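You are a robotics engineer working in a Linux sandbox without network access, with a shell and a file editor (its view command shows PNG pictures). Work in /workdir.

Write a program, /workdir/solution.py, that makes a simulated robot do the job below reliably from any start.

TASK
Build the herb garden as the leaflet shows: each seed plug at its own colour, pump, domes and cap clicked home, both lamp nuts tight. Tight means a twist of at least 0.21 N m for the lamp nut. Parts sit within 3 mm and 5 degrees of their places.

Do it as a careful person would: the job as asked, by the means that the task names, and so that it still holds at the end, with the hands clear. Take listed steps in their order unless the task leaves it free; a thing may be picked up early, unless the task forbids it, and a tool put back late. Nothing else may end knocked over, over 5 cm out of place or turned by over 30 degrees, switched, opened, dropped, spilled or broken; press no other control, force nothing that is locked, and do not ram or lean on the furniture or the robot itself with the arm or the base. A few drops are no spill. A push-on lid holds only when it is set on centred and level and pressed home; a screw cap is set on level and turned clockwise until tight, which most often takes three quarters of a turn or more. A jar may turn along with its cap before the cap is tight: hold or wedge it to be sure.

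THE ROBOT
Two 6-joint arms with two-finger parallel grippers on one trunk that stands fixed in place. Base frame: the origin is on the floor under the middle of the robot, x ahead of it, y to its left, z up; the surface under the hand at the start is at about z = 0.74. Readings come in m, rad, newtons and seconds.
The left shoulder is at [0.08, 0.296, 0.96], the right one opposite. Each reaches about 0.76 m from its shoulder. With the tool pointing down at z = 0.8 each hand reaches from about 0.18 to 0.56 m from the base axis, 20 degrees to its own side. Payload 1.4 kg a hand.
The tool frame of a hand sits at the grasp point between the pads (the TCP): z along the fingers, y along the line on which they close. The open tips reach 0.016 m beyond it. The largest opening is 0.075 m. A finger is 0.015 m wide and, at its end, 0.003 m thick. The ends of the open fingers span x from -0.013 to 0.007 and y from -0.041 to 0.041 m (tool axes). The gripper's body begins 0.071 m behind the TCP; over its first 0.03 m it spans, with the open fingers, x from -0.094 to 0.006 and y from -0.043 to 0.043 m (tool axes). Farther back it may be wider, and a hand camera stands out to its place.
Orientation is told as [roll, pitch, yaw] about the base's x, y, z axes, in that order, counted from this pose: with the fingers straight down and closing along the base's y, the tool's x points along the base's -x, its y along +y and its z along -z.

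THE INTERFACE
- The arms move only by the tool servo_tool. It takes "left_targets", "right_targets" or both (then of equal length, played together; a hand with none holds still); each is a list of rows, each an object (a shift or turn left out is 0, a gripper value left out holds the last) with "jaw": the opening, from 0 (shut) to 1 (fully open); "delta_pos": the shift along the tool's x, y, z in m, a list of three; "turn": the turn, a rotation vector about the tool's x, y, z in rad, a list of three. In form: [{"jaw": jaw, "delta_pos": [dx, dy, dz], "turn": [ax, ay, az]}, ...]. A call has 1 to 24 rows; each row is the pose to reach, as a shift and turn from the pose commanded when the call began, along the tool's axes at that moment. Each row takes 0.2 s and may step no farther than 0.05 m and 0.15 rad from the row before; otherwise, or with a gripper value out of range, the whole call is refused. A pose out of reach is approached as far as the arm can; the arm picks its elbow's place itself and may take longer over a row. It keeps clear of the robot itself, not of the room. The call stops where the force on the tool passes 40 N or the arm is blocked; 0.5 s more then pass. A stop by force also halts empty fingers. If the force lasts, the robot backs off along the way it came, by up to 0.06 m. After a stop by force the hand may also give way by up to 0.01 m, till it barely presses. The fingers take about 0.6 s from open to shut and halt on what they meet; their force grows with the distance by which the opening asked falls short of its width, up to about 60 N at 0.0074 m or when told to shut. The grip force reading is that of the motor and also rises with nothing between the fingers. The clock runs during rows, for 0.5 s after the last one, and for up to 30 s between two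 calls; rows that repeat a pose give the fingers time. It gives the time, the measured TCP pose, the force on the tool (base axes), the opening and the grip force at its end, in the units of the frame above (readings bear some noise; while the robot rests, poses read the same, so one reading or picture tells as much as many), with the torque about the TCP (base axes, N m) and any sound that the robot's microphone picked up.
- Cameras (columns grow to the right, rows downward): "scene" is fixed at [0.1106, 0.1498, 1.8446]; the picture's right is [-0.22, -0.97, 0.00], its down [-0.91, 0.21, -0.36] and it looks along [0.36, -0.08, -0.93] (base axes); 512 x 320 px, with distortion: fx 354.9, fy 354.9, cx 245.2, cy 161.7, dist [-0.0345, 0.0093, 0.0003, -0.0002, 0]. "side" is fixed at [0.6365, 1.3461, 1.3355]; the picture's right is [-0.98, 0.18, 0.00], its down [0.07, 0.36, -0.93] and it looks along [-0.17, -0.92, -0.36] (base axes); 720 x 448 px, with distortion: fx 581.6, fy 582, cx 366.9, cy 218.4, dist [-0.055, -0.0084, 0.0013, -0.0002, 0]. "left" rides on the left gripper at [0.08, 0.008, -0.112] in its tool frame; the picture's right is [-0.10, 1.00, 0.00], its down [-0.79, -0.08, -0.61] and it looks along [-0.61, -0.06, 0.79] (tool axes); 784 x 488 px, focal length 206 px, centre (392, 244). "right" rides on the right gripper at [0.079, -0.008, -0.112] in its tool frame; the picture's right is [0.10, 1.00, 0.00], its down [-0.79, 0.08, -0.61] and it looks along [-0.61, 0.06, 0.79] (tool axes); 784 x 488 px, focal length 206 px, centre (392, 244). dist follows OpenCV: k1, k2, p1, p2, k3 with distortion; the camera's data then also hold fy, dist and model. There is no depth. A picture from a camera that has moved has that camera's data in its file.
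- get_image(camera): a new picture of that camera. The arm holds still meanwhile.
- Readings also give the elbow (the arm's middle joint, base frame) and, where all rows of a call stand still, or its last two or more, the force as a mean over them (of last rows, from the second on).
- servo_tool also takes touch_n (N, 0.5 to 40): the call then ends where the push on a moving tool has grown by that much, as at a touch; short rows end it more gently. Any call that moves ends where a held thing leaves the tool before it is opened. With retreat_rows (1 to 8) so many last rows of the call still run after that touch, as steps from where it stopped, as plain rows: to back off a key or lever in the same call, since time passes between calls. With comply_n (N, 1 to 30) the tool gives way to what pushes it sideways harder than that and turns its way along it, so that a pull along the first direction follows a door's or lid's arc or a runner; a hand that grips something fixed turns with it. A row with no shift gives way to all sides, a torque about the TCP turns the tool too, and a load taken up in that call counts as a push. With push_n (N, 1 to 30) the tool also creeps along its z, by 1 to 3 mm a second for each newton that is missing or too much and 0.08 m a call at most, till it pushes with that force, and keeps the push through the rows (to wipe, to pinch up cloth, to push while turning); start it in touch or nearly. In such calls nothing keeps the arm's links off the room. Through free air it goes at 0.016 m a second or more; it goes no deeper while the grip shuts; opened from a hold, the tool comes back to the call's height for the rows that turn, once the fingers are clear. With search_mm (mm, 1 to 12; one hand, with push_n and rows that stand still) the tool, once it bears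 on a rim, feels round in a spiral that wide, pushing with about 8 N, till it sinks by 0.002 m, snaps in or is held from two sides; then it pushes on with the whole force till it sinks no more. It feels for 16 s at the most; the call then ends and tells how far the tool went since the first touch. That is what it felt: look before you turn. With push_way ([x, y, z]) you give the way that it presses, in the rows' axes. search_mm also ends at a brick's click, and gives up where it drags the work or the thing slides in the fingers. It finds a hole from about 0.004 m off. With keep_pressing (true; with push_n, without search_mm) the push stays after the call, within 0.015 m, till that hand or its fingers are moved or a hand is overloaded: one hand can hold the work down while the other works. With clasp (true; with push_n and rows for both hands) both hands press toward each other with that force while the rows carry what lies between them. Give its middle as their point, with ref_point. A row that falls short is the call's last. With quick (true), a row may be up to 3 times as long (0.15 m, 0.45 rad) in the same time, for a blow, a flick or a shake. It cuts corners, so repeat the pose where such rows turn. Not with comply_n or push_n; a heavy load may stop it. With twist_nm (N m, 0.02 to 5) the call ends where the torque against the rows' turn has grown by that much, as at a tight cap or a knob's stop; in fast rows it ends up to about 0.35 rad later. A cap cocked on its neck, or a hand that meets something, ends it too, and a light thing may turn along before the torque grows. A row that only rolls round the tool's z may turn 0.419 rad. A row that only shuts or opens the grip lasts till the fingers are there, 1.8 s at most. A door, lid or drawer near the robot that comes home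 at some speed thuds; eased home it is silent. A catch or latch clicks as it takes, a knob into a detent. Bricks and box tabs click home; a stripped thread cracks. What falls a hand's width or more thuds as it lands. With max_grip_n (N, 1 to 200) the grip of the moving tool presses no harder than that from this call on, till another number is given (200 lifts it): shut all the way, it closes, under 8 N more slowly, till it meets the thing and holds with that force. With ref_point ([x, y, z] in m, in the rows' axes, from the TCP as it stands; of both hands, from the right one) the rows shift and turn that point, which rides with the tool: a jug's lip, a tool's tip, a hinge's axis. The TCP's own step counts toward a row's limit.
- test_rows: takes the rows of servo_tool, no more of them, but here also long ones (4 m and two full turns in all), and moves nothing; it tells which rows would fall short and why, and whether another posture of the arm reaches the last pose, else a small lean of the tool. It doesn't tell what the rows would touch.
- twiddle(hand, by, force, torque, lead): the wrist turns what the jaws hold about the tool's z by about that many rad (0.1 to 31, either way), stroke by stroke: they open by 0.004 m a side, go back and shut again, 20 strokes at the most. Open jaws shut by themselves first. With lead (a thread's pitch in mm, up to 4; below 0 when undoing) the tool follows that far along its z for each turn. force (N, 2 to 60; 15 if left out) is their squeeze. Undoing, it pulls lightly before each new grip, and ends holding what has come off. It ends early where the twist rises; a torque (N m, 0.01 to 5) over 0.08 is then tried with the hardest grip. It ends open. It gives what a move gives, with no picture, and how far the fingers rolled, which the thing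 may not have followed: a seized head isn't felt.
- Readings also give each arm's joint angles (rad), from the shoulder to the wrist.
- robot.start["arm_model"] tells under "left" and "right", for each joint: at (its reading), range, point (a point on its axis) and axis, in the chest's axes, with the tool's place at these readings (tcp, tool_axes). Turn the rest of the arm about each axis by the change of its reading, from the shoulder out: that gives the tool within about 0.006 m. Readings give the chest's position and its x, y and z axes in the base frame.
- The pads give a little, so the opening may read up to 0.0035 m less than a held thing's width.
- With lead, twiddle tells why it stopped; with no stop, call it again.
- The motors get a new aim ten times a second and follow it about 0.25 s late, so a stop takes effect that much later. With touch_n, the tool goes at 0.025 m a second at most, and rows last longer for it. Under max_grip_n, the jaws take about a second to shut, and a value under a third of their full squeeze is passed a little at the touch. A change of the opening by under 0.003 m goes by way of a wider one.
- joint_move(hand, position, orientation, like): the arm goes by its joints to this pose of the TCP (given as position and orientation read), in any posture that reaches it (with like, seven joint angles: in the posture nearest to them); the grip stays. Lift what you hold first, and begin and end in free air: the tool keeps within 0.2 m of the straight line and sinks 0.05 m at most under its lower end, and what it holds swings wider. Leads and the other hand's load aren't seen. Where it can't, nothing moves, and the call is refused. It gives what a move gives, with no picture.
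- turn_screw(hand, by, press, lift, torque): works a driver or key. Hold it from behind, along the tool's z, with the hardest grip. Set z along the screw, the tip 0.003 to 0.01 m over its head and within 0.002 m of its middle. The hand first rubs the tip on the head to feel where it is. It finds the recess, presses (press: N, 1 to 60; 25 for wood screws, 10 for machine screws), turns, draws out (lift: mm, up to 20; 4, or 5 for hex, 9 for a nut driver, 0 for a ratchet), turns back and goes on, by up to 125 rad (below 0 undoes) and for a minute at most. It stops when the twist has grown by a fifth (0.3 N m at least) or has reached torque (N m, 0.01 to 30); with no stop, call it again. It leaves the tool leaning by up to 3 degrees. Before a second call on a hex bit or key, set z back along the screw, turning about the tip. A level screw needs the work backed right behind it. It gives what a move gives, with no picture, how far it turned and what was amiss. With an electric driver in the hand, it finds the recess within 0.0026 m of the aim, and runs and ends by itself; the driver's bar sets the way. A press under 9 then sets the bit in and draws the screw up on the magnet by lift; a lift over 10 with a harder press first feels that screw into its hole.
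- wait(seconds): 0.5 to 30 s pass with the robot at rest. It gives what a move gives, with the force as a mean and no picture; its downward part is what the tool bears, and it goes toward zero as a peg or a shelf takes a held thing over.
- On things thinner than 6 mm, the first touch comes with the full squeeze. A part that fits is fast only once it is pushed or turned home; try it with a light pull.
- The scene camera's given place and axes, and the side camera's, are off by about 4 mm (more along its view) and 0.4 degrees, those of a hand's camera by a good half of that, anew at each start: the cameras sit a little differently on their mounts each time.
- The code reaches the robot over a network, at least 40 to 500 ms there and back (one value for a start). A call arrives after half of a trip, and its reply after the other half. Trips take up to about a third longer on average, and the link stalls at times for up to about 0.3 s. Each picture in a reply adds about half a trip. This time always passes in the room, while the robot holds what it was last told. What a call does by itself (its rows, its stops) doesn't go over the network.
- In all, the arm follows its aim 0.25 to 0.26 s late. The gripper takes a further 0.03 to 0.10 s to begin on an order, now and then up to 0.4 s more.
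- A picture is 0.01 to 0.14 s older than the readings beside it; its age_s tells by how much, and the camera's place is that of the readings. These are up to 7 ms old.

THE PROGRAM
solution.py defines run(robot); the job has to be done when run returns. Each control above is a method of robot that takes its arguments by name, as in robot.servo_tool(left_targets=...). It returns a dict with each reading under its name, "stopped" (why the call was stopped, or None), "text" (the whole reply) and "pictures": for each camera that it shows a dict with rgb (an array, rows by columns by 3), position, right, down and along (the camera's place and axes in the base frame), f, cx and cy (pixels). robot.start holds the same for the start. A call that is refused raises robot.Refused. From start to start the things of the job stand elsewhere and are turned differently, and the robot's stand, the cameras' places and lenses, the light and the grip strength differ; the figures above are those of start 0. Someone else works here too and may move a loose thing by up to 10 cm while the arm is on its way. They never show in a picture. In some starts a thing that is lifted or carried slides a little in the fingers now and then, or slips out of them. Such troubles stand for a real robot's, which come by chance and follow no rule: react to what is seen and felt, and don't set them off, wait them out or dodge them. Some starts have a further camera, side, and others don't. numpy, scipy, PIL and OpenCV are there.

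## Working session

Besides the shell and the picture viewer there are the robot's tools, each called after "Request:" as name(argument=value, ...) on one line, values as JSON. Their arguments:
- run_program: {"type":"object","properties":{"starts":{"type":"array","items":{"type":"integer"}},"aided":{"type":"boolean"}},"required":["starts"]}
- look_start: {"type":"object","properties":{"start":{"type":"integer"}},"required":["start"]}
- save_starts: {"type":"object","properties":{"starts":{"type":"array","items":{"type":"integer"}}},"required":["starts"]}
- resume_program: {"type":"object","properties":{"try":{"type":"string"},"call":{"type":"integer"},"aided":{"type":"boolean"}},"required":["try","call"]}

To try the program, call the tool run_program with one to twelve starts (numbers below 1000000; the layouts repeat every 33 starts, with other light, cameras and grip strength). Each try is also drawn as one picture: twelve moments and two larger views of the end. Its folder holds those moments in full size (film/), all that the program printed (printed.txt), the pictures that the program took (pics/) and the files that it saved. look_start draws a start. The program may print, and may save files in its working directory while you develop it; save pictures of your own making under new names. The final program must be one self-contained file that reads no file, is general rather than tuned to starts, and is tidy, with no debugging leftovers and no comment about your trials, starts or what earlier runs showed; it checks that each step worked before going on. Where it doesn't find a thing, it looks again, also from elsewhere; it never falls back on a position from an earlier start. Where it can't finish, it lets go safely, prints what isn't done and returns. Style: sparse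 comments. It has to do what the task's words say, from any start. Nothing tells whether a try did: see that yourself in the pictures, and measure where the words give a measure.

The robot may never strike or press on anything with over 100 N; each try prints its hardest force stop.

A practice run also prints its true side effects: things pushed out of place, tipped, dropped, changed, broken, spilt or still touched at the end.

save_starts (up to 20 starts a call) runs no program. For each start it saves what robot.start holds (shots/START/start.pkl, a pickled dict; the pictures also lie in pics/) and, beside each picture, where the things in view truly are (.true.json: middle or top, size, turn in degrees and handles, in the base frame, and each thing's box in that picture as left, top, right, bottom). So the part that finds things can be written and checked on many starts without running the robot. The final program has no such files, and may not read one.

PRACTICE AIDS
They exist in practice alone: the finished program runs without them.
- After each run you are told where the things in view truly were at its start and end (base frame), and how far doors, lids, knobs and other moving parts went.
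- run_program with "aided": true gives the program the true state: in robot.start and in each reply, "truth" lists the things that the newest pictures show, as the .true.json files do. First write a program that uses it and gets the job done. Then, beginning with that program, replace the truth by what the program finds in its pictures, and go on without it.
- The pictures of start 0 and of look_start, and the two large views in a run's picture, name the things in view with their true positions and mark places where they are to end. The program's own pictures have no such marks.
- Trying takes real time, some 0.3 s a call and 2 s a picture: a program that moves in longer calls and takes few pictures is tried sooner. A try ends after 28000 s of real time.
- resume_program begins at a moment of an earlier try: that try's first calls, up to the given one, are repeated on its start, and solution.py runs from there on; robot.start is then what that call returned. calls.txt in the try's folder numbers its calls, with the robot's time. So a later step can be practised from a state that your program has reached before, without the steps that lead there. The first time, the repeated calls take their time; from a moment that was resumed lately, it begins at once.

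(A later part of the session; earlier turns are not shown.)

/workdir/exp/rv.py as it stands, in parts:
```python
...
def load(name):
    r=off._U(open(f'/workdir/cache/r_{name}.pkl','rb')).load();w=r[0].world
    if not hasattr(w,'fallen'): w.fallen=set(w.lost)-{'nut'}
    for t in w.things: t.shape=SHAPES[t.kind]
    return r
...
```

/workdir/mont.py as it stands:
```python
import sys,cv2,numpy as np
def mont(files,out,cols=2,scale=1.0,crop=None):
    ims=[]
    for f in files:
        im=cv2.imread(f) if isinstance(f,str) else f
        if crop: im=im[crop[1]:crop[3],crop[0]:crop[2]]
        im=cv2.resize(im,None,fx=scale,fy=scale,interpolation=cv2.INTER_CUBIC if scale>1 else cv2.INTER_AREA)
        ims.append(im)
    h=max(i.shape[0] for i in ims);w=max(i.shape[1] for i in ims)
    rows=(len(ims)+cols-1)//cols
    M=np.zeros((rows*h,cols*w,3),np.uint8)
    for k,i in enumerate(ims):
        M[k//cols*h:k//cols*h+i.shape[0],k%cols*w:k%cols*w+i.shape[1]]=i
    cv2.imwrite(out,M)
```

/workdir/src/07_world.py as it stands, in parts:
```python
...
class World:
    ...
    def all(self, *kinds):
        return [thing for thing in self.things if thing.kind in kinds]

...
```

View /workdir/v/a.png

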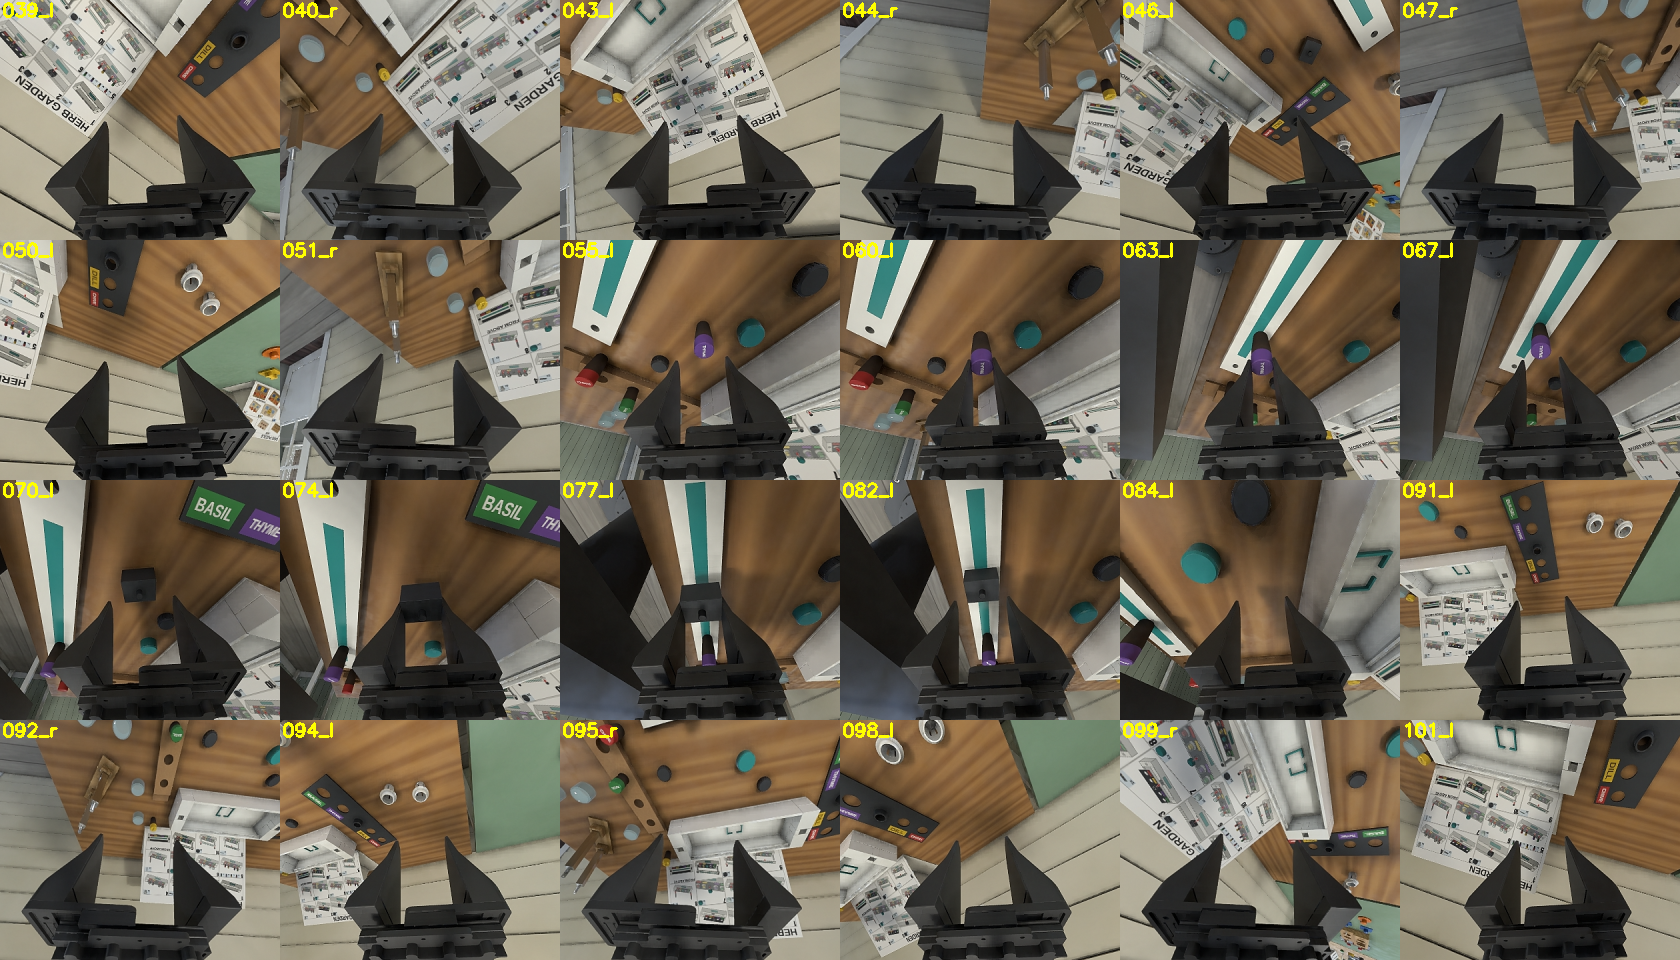

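View /workdir/v/b.png

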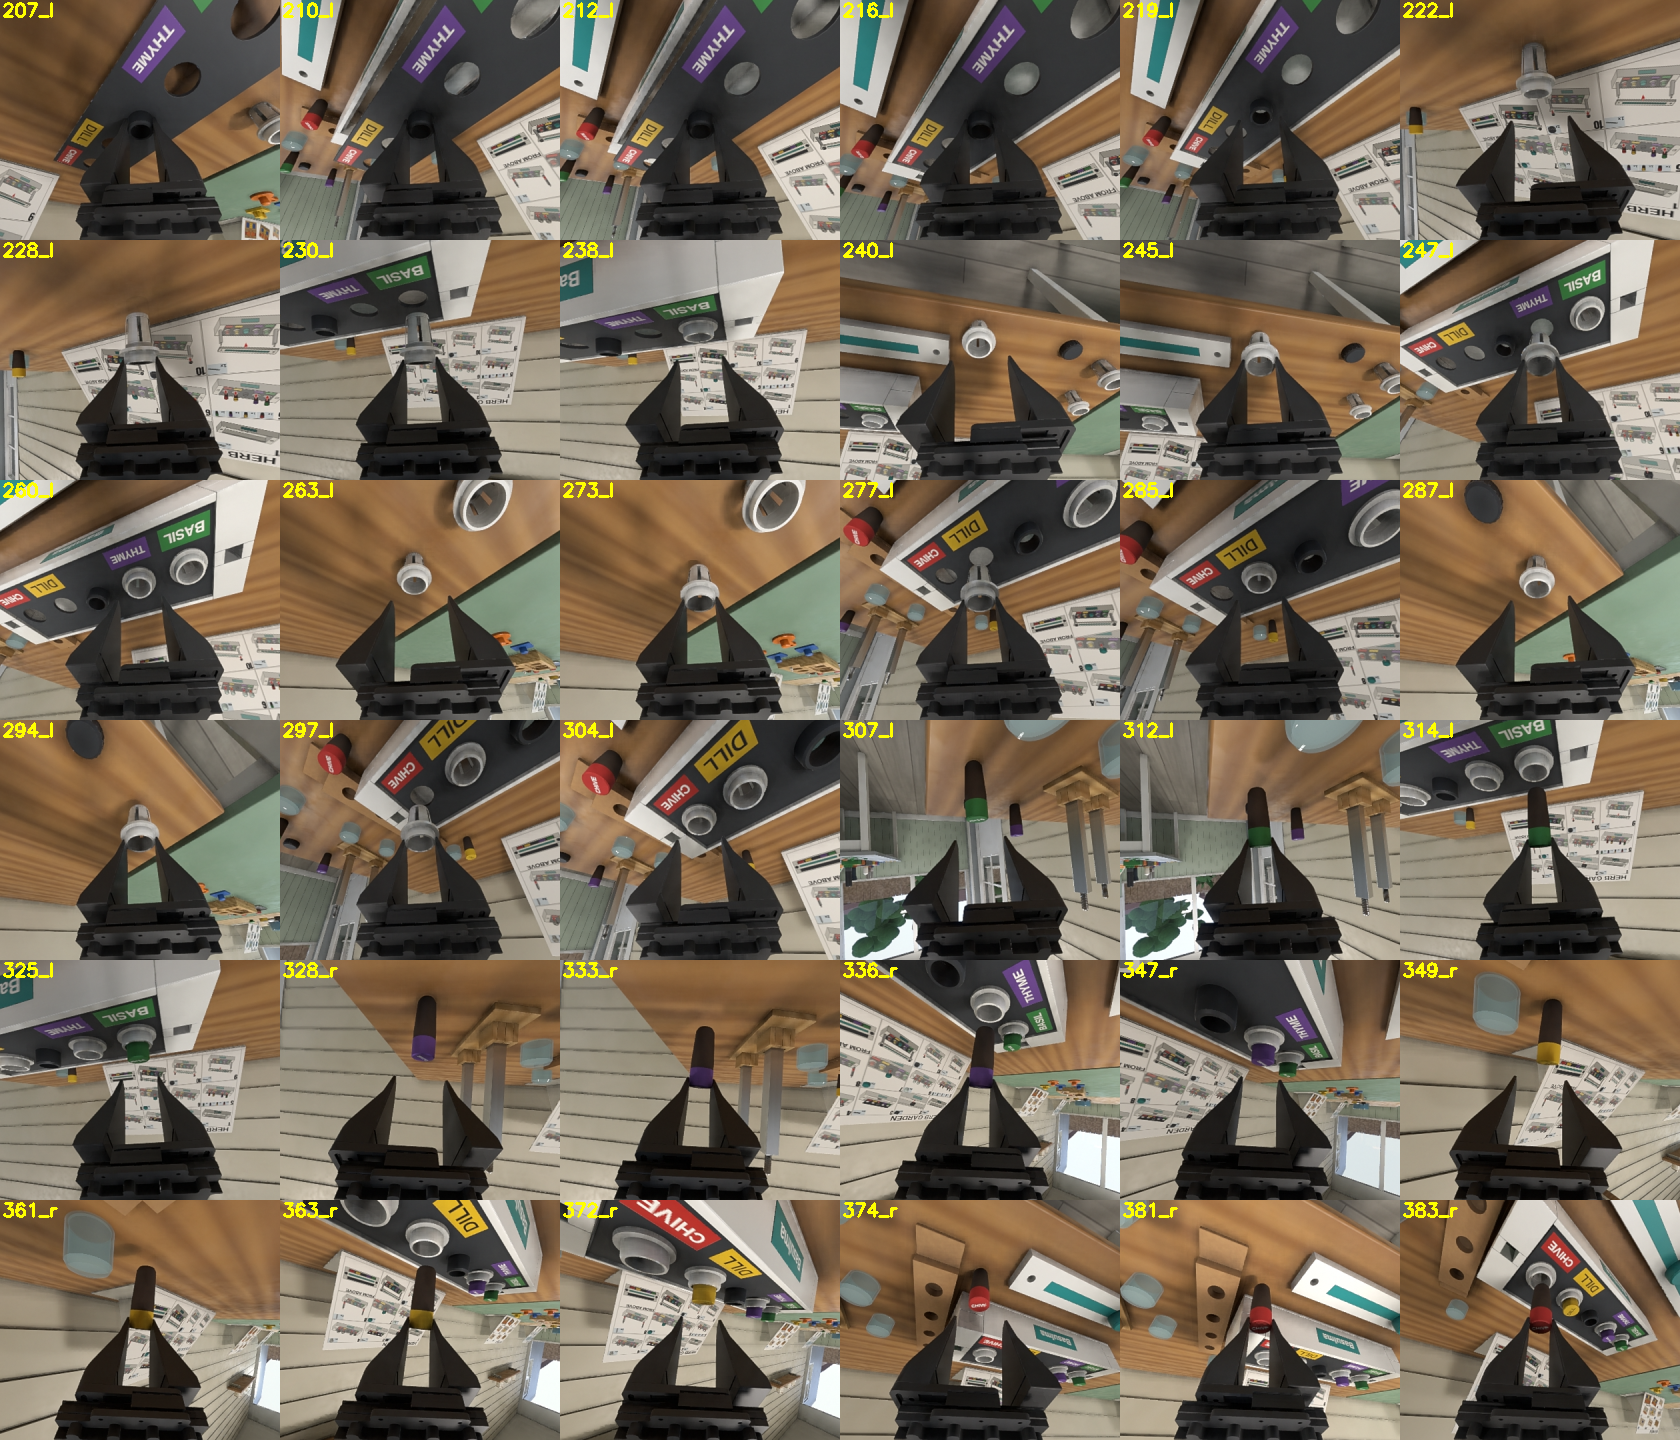

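```bash
cd /workdir && cat > t_.py <<'E'
import glob,cv2,os,sys,json,numpy as np
from mont import mont
def pics(run): return [f for f in sorted(glob.glob(f'runs/{run}/pics/*.png')) if ('left' in f or 'right' in f)]
def tile(f,tag=''):
    im=cv2.resize(cv2.imread(f)[40:400,182:602],(280,240),interpolation=cv2.INTER_AREA)
    cv2.putText(im,tag+os.path.basename(f)[:5],(2,16),0,0.6,(0,255,255),2);return im
mont([tile(f) for f in pics('052_start416')[64:82]],'v/a.png',cols=6)
ims=[]
for d in sorted(glob.glob('runs/052_*')):
    run=os.path.basename(d);fs=pics(run);n=[int(os.path.basename(f)[:3]) for f in fs]
    z=[json.load(open(f[:-3]+'json'))['position'] for f in fs]
    k=18;tours=[]
    while k<len(fs)-14:
        if all('left' in fs[k+2*j] and n[k+2*j+1]==n[k+2*j]+1 for j in range(7)) and np.ptp([z[k+2*j][1] for j in range(7)])>0.3:
            if not tours or k-last>14:
                if k>19: ims+=[tile(f,run[-3:]+' ') for f in fs[k-3:k]]
            tours.append(n[k]);last=k;k+=14
        else: k+=1
    print(run,tours)
mont(ims,'v/b.png',cols=6)
E
timeout 100 python t_.py
```

```text
052_start406 []
052_start407 []
052_start408 []
052_start409 [161]
052_start410 [111]
052_start411 [73]
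052_start412 []
052_start413 [679]
052_start414 [205]
052_start415 [82, 406]
052_start416 [29, 91]
052_start417 [336]
```

View /workdir/v/a.png

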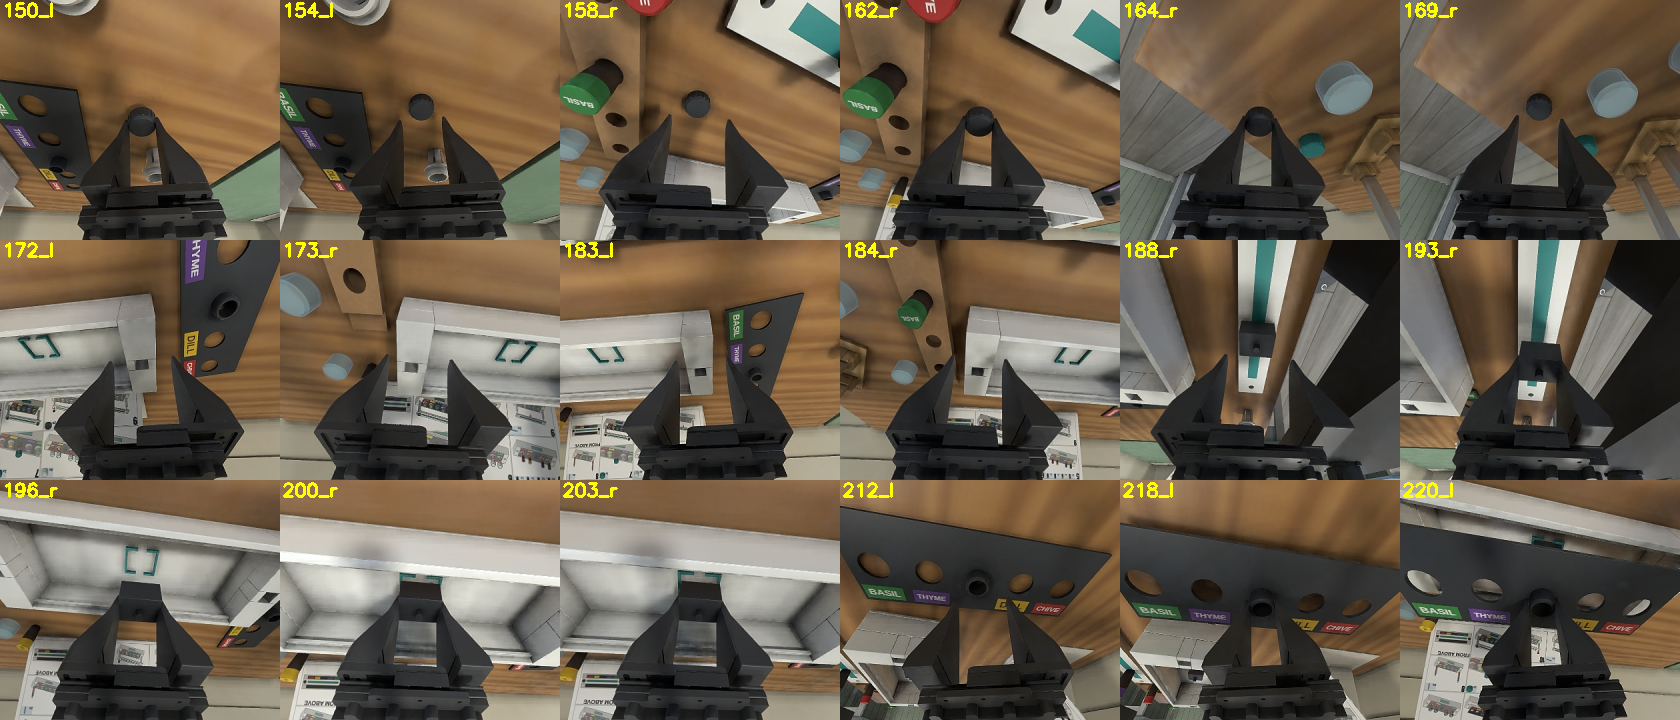

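View /workdir/v/b.png

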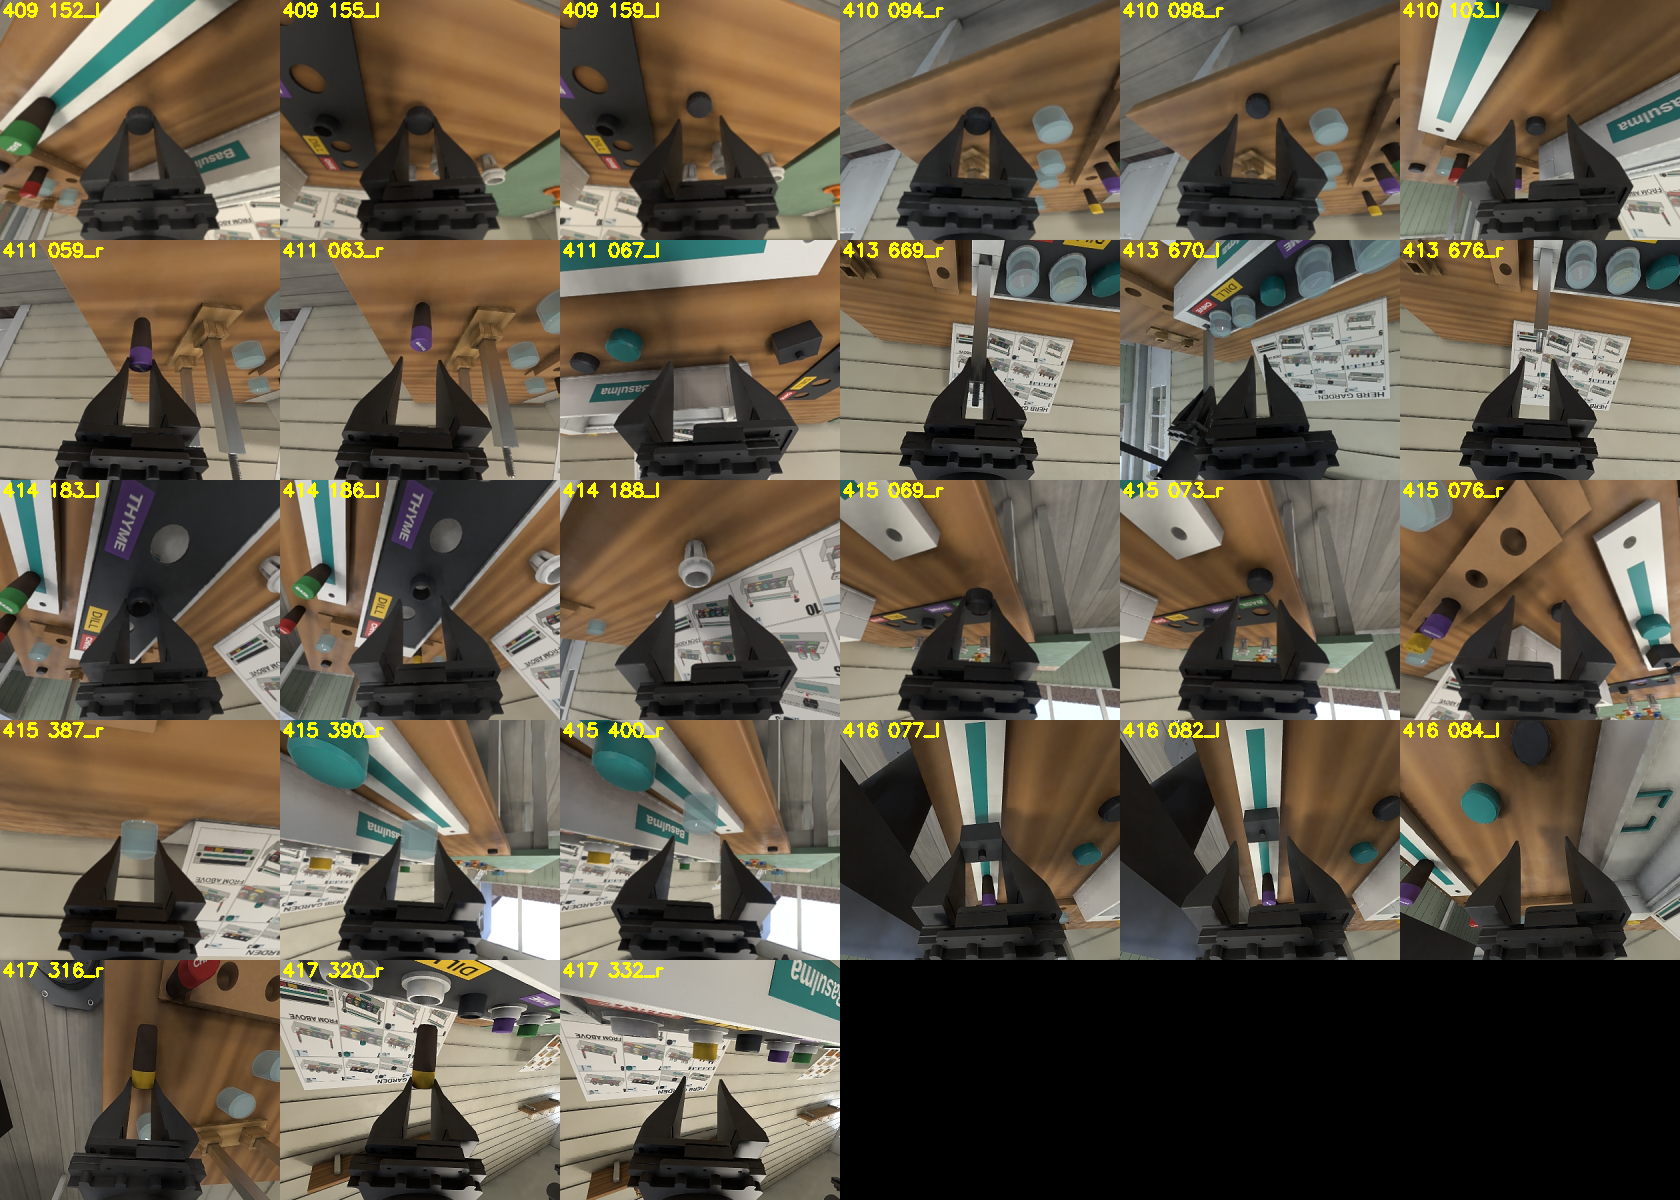

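```bash
cd /workdir && timeout 60 python -c "
from mont import mont
r='runs/052_start416/'
import cv2
f=cv2.imread(r+'film/06_429s.png')
mont([r+'pics/212_left.png',r+'pics/220_left.png',r+'pics/218_left.png',cv2.resize(f,(784,488))],'v/a.png',cols=2,scale=1.2)"; sed -n 204,222p runs/052_start416/calls.txt | tr '\n' ';'; echo; md5sum solution.py runs/052_start416/solution.py bak/050/solution.py
```

```text
204 359.1 s servo_tool;205 360.6 s servo_tool;206 360.8 s get_image;207 366.6 s servo_tool;208 367.7 s servo_tool;209 367.9 s get_image;210 369.6 s servo_tool;211 371.3 s servo_tool;212 372.8 s servo_tool;213 375.3 s servo_tool;214 376.4 s servo_tool;215 377.9 s servo_tool;216 378.1 s get_image;217 384.0 s servo_tool;218 384.2 s get_image;219 386.0 s servo_tool;220 387.5 s servo_tool;221 389.6 s servo_tool;222 391.1 s servo_tool;
8af082a994f350fc7be0c6db3dc8353b  solution.py
8af082a994f350fc7be0c6db3dc8353b  runs/052_start416/solution.py
8af082a994f350fc7be0c6db3dc8353b  bak/050/solution.py
```

View /workdir/v/a.png

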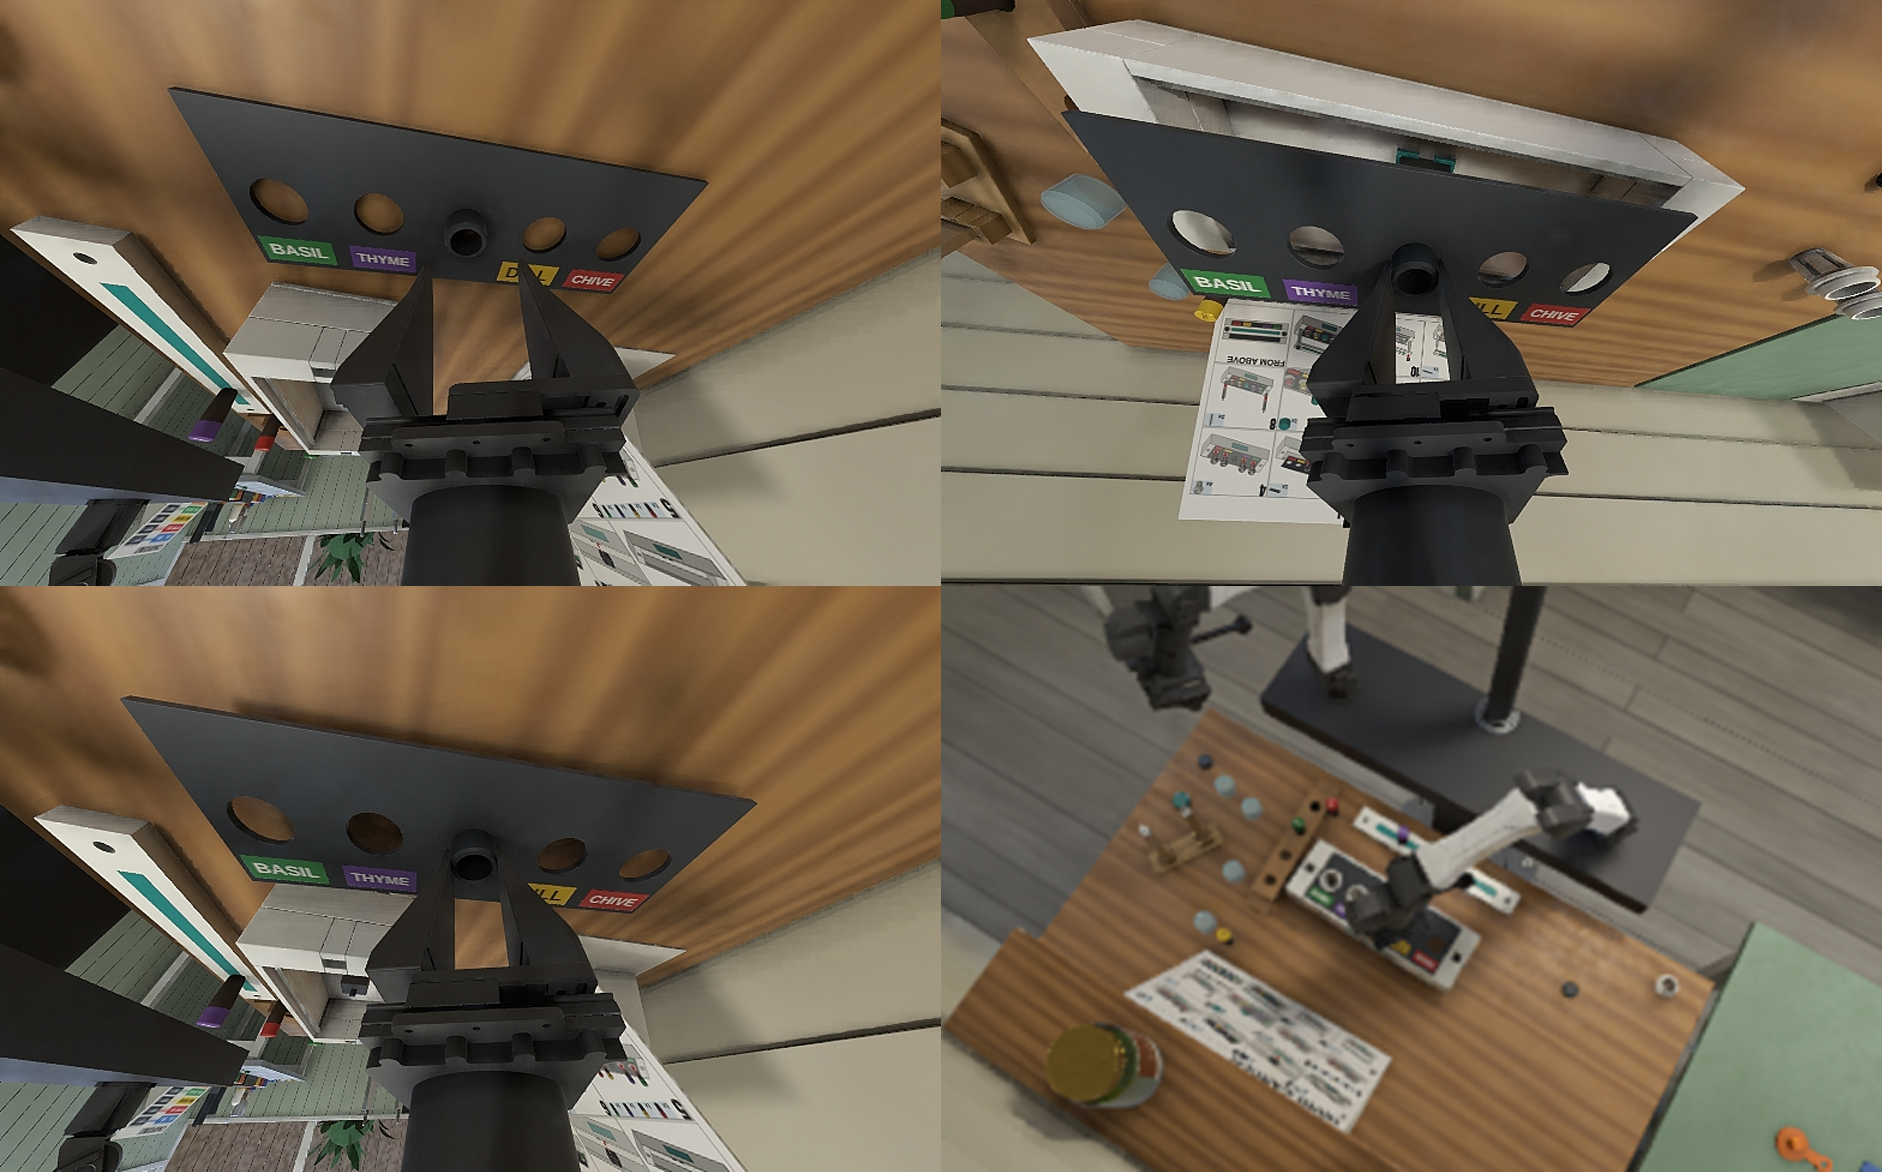

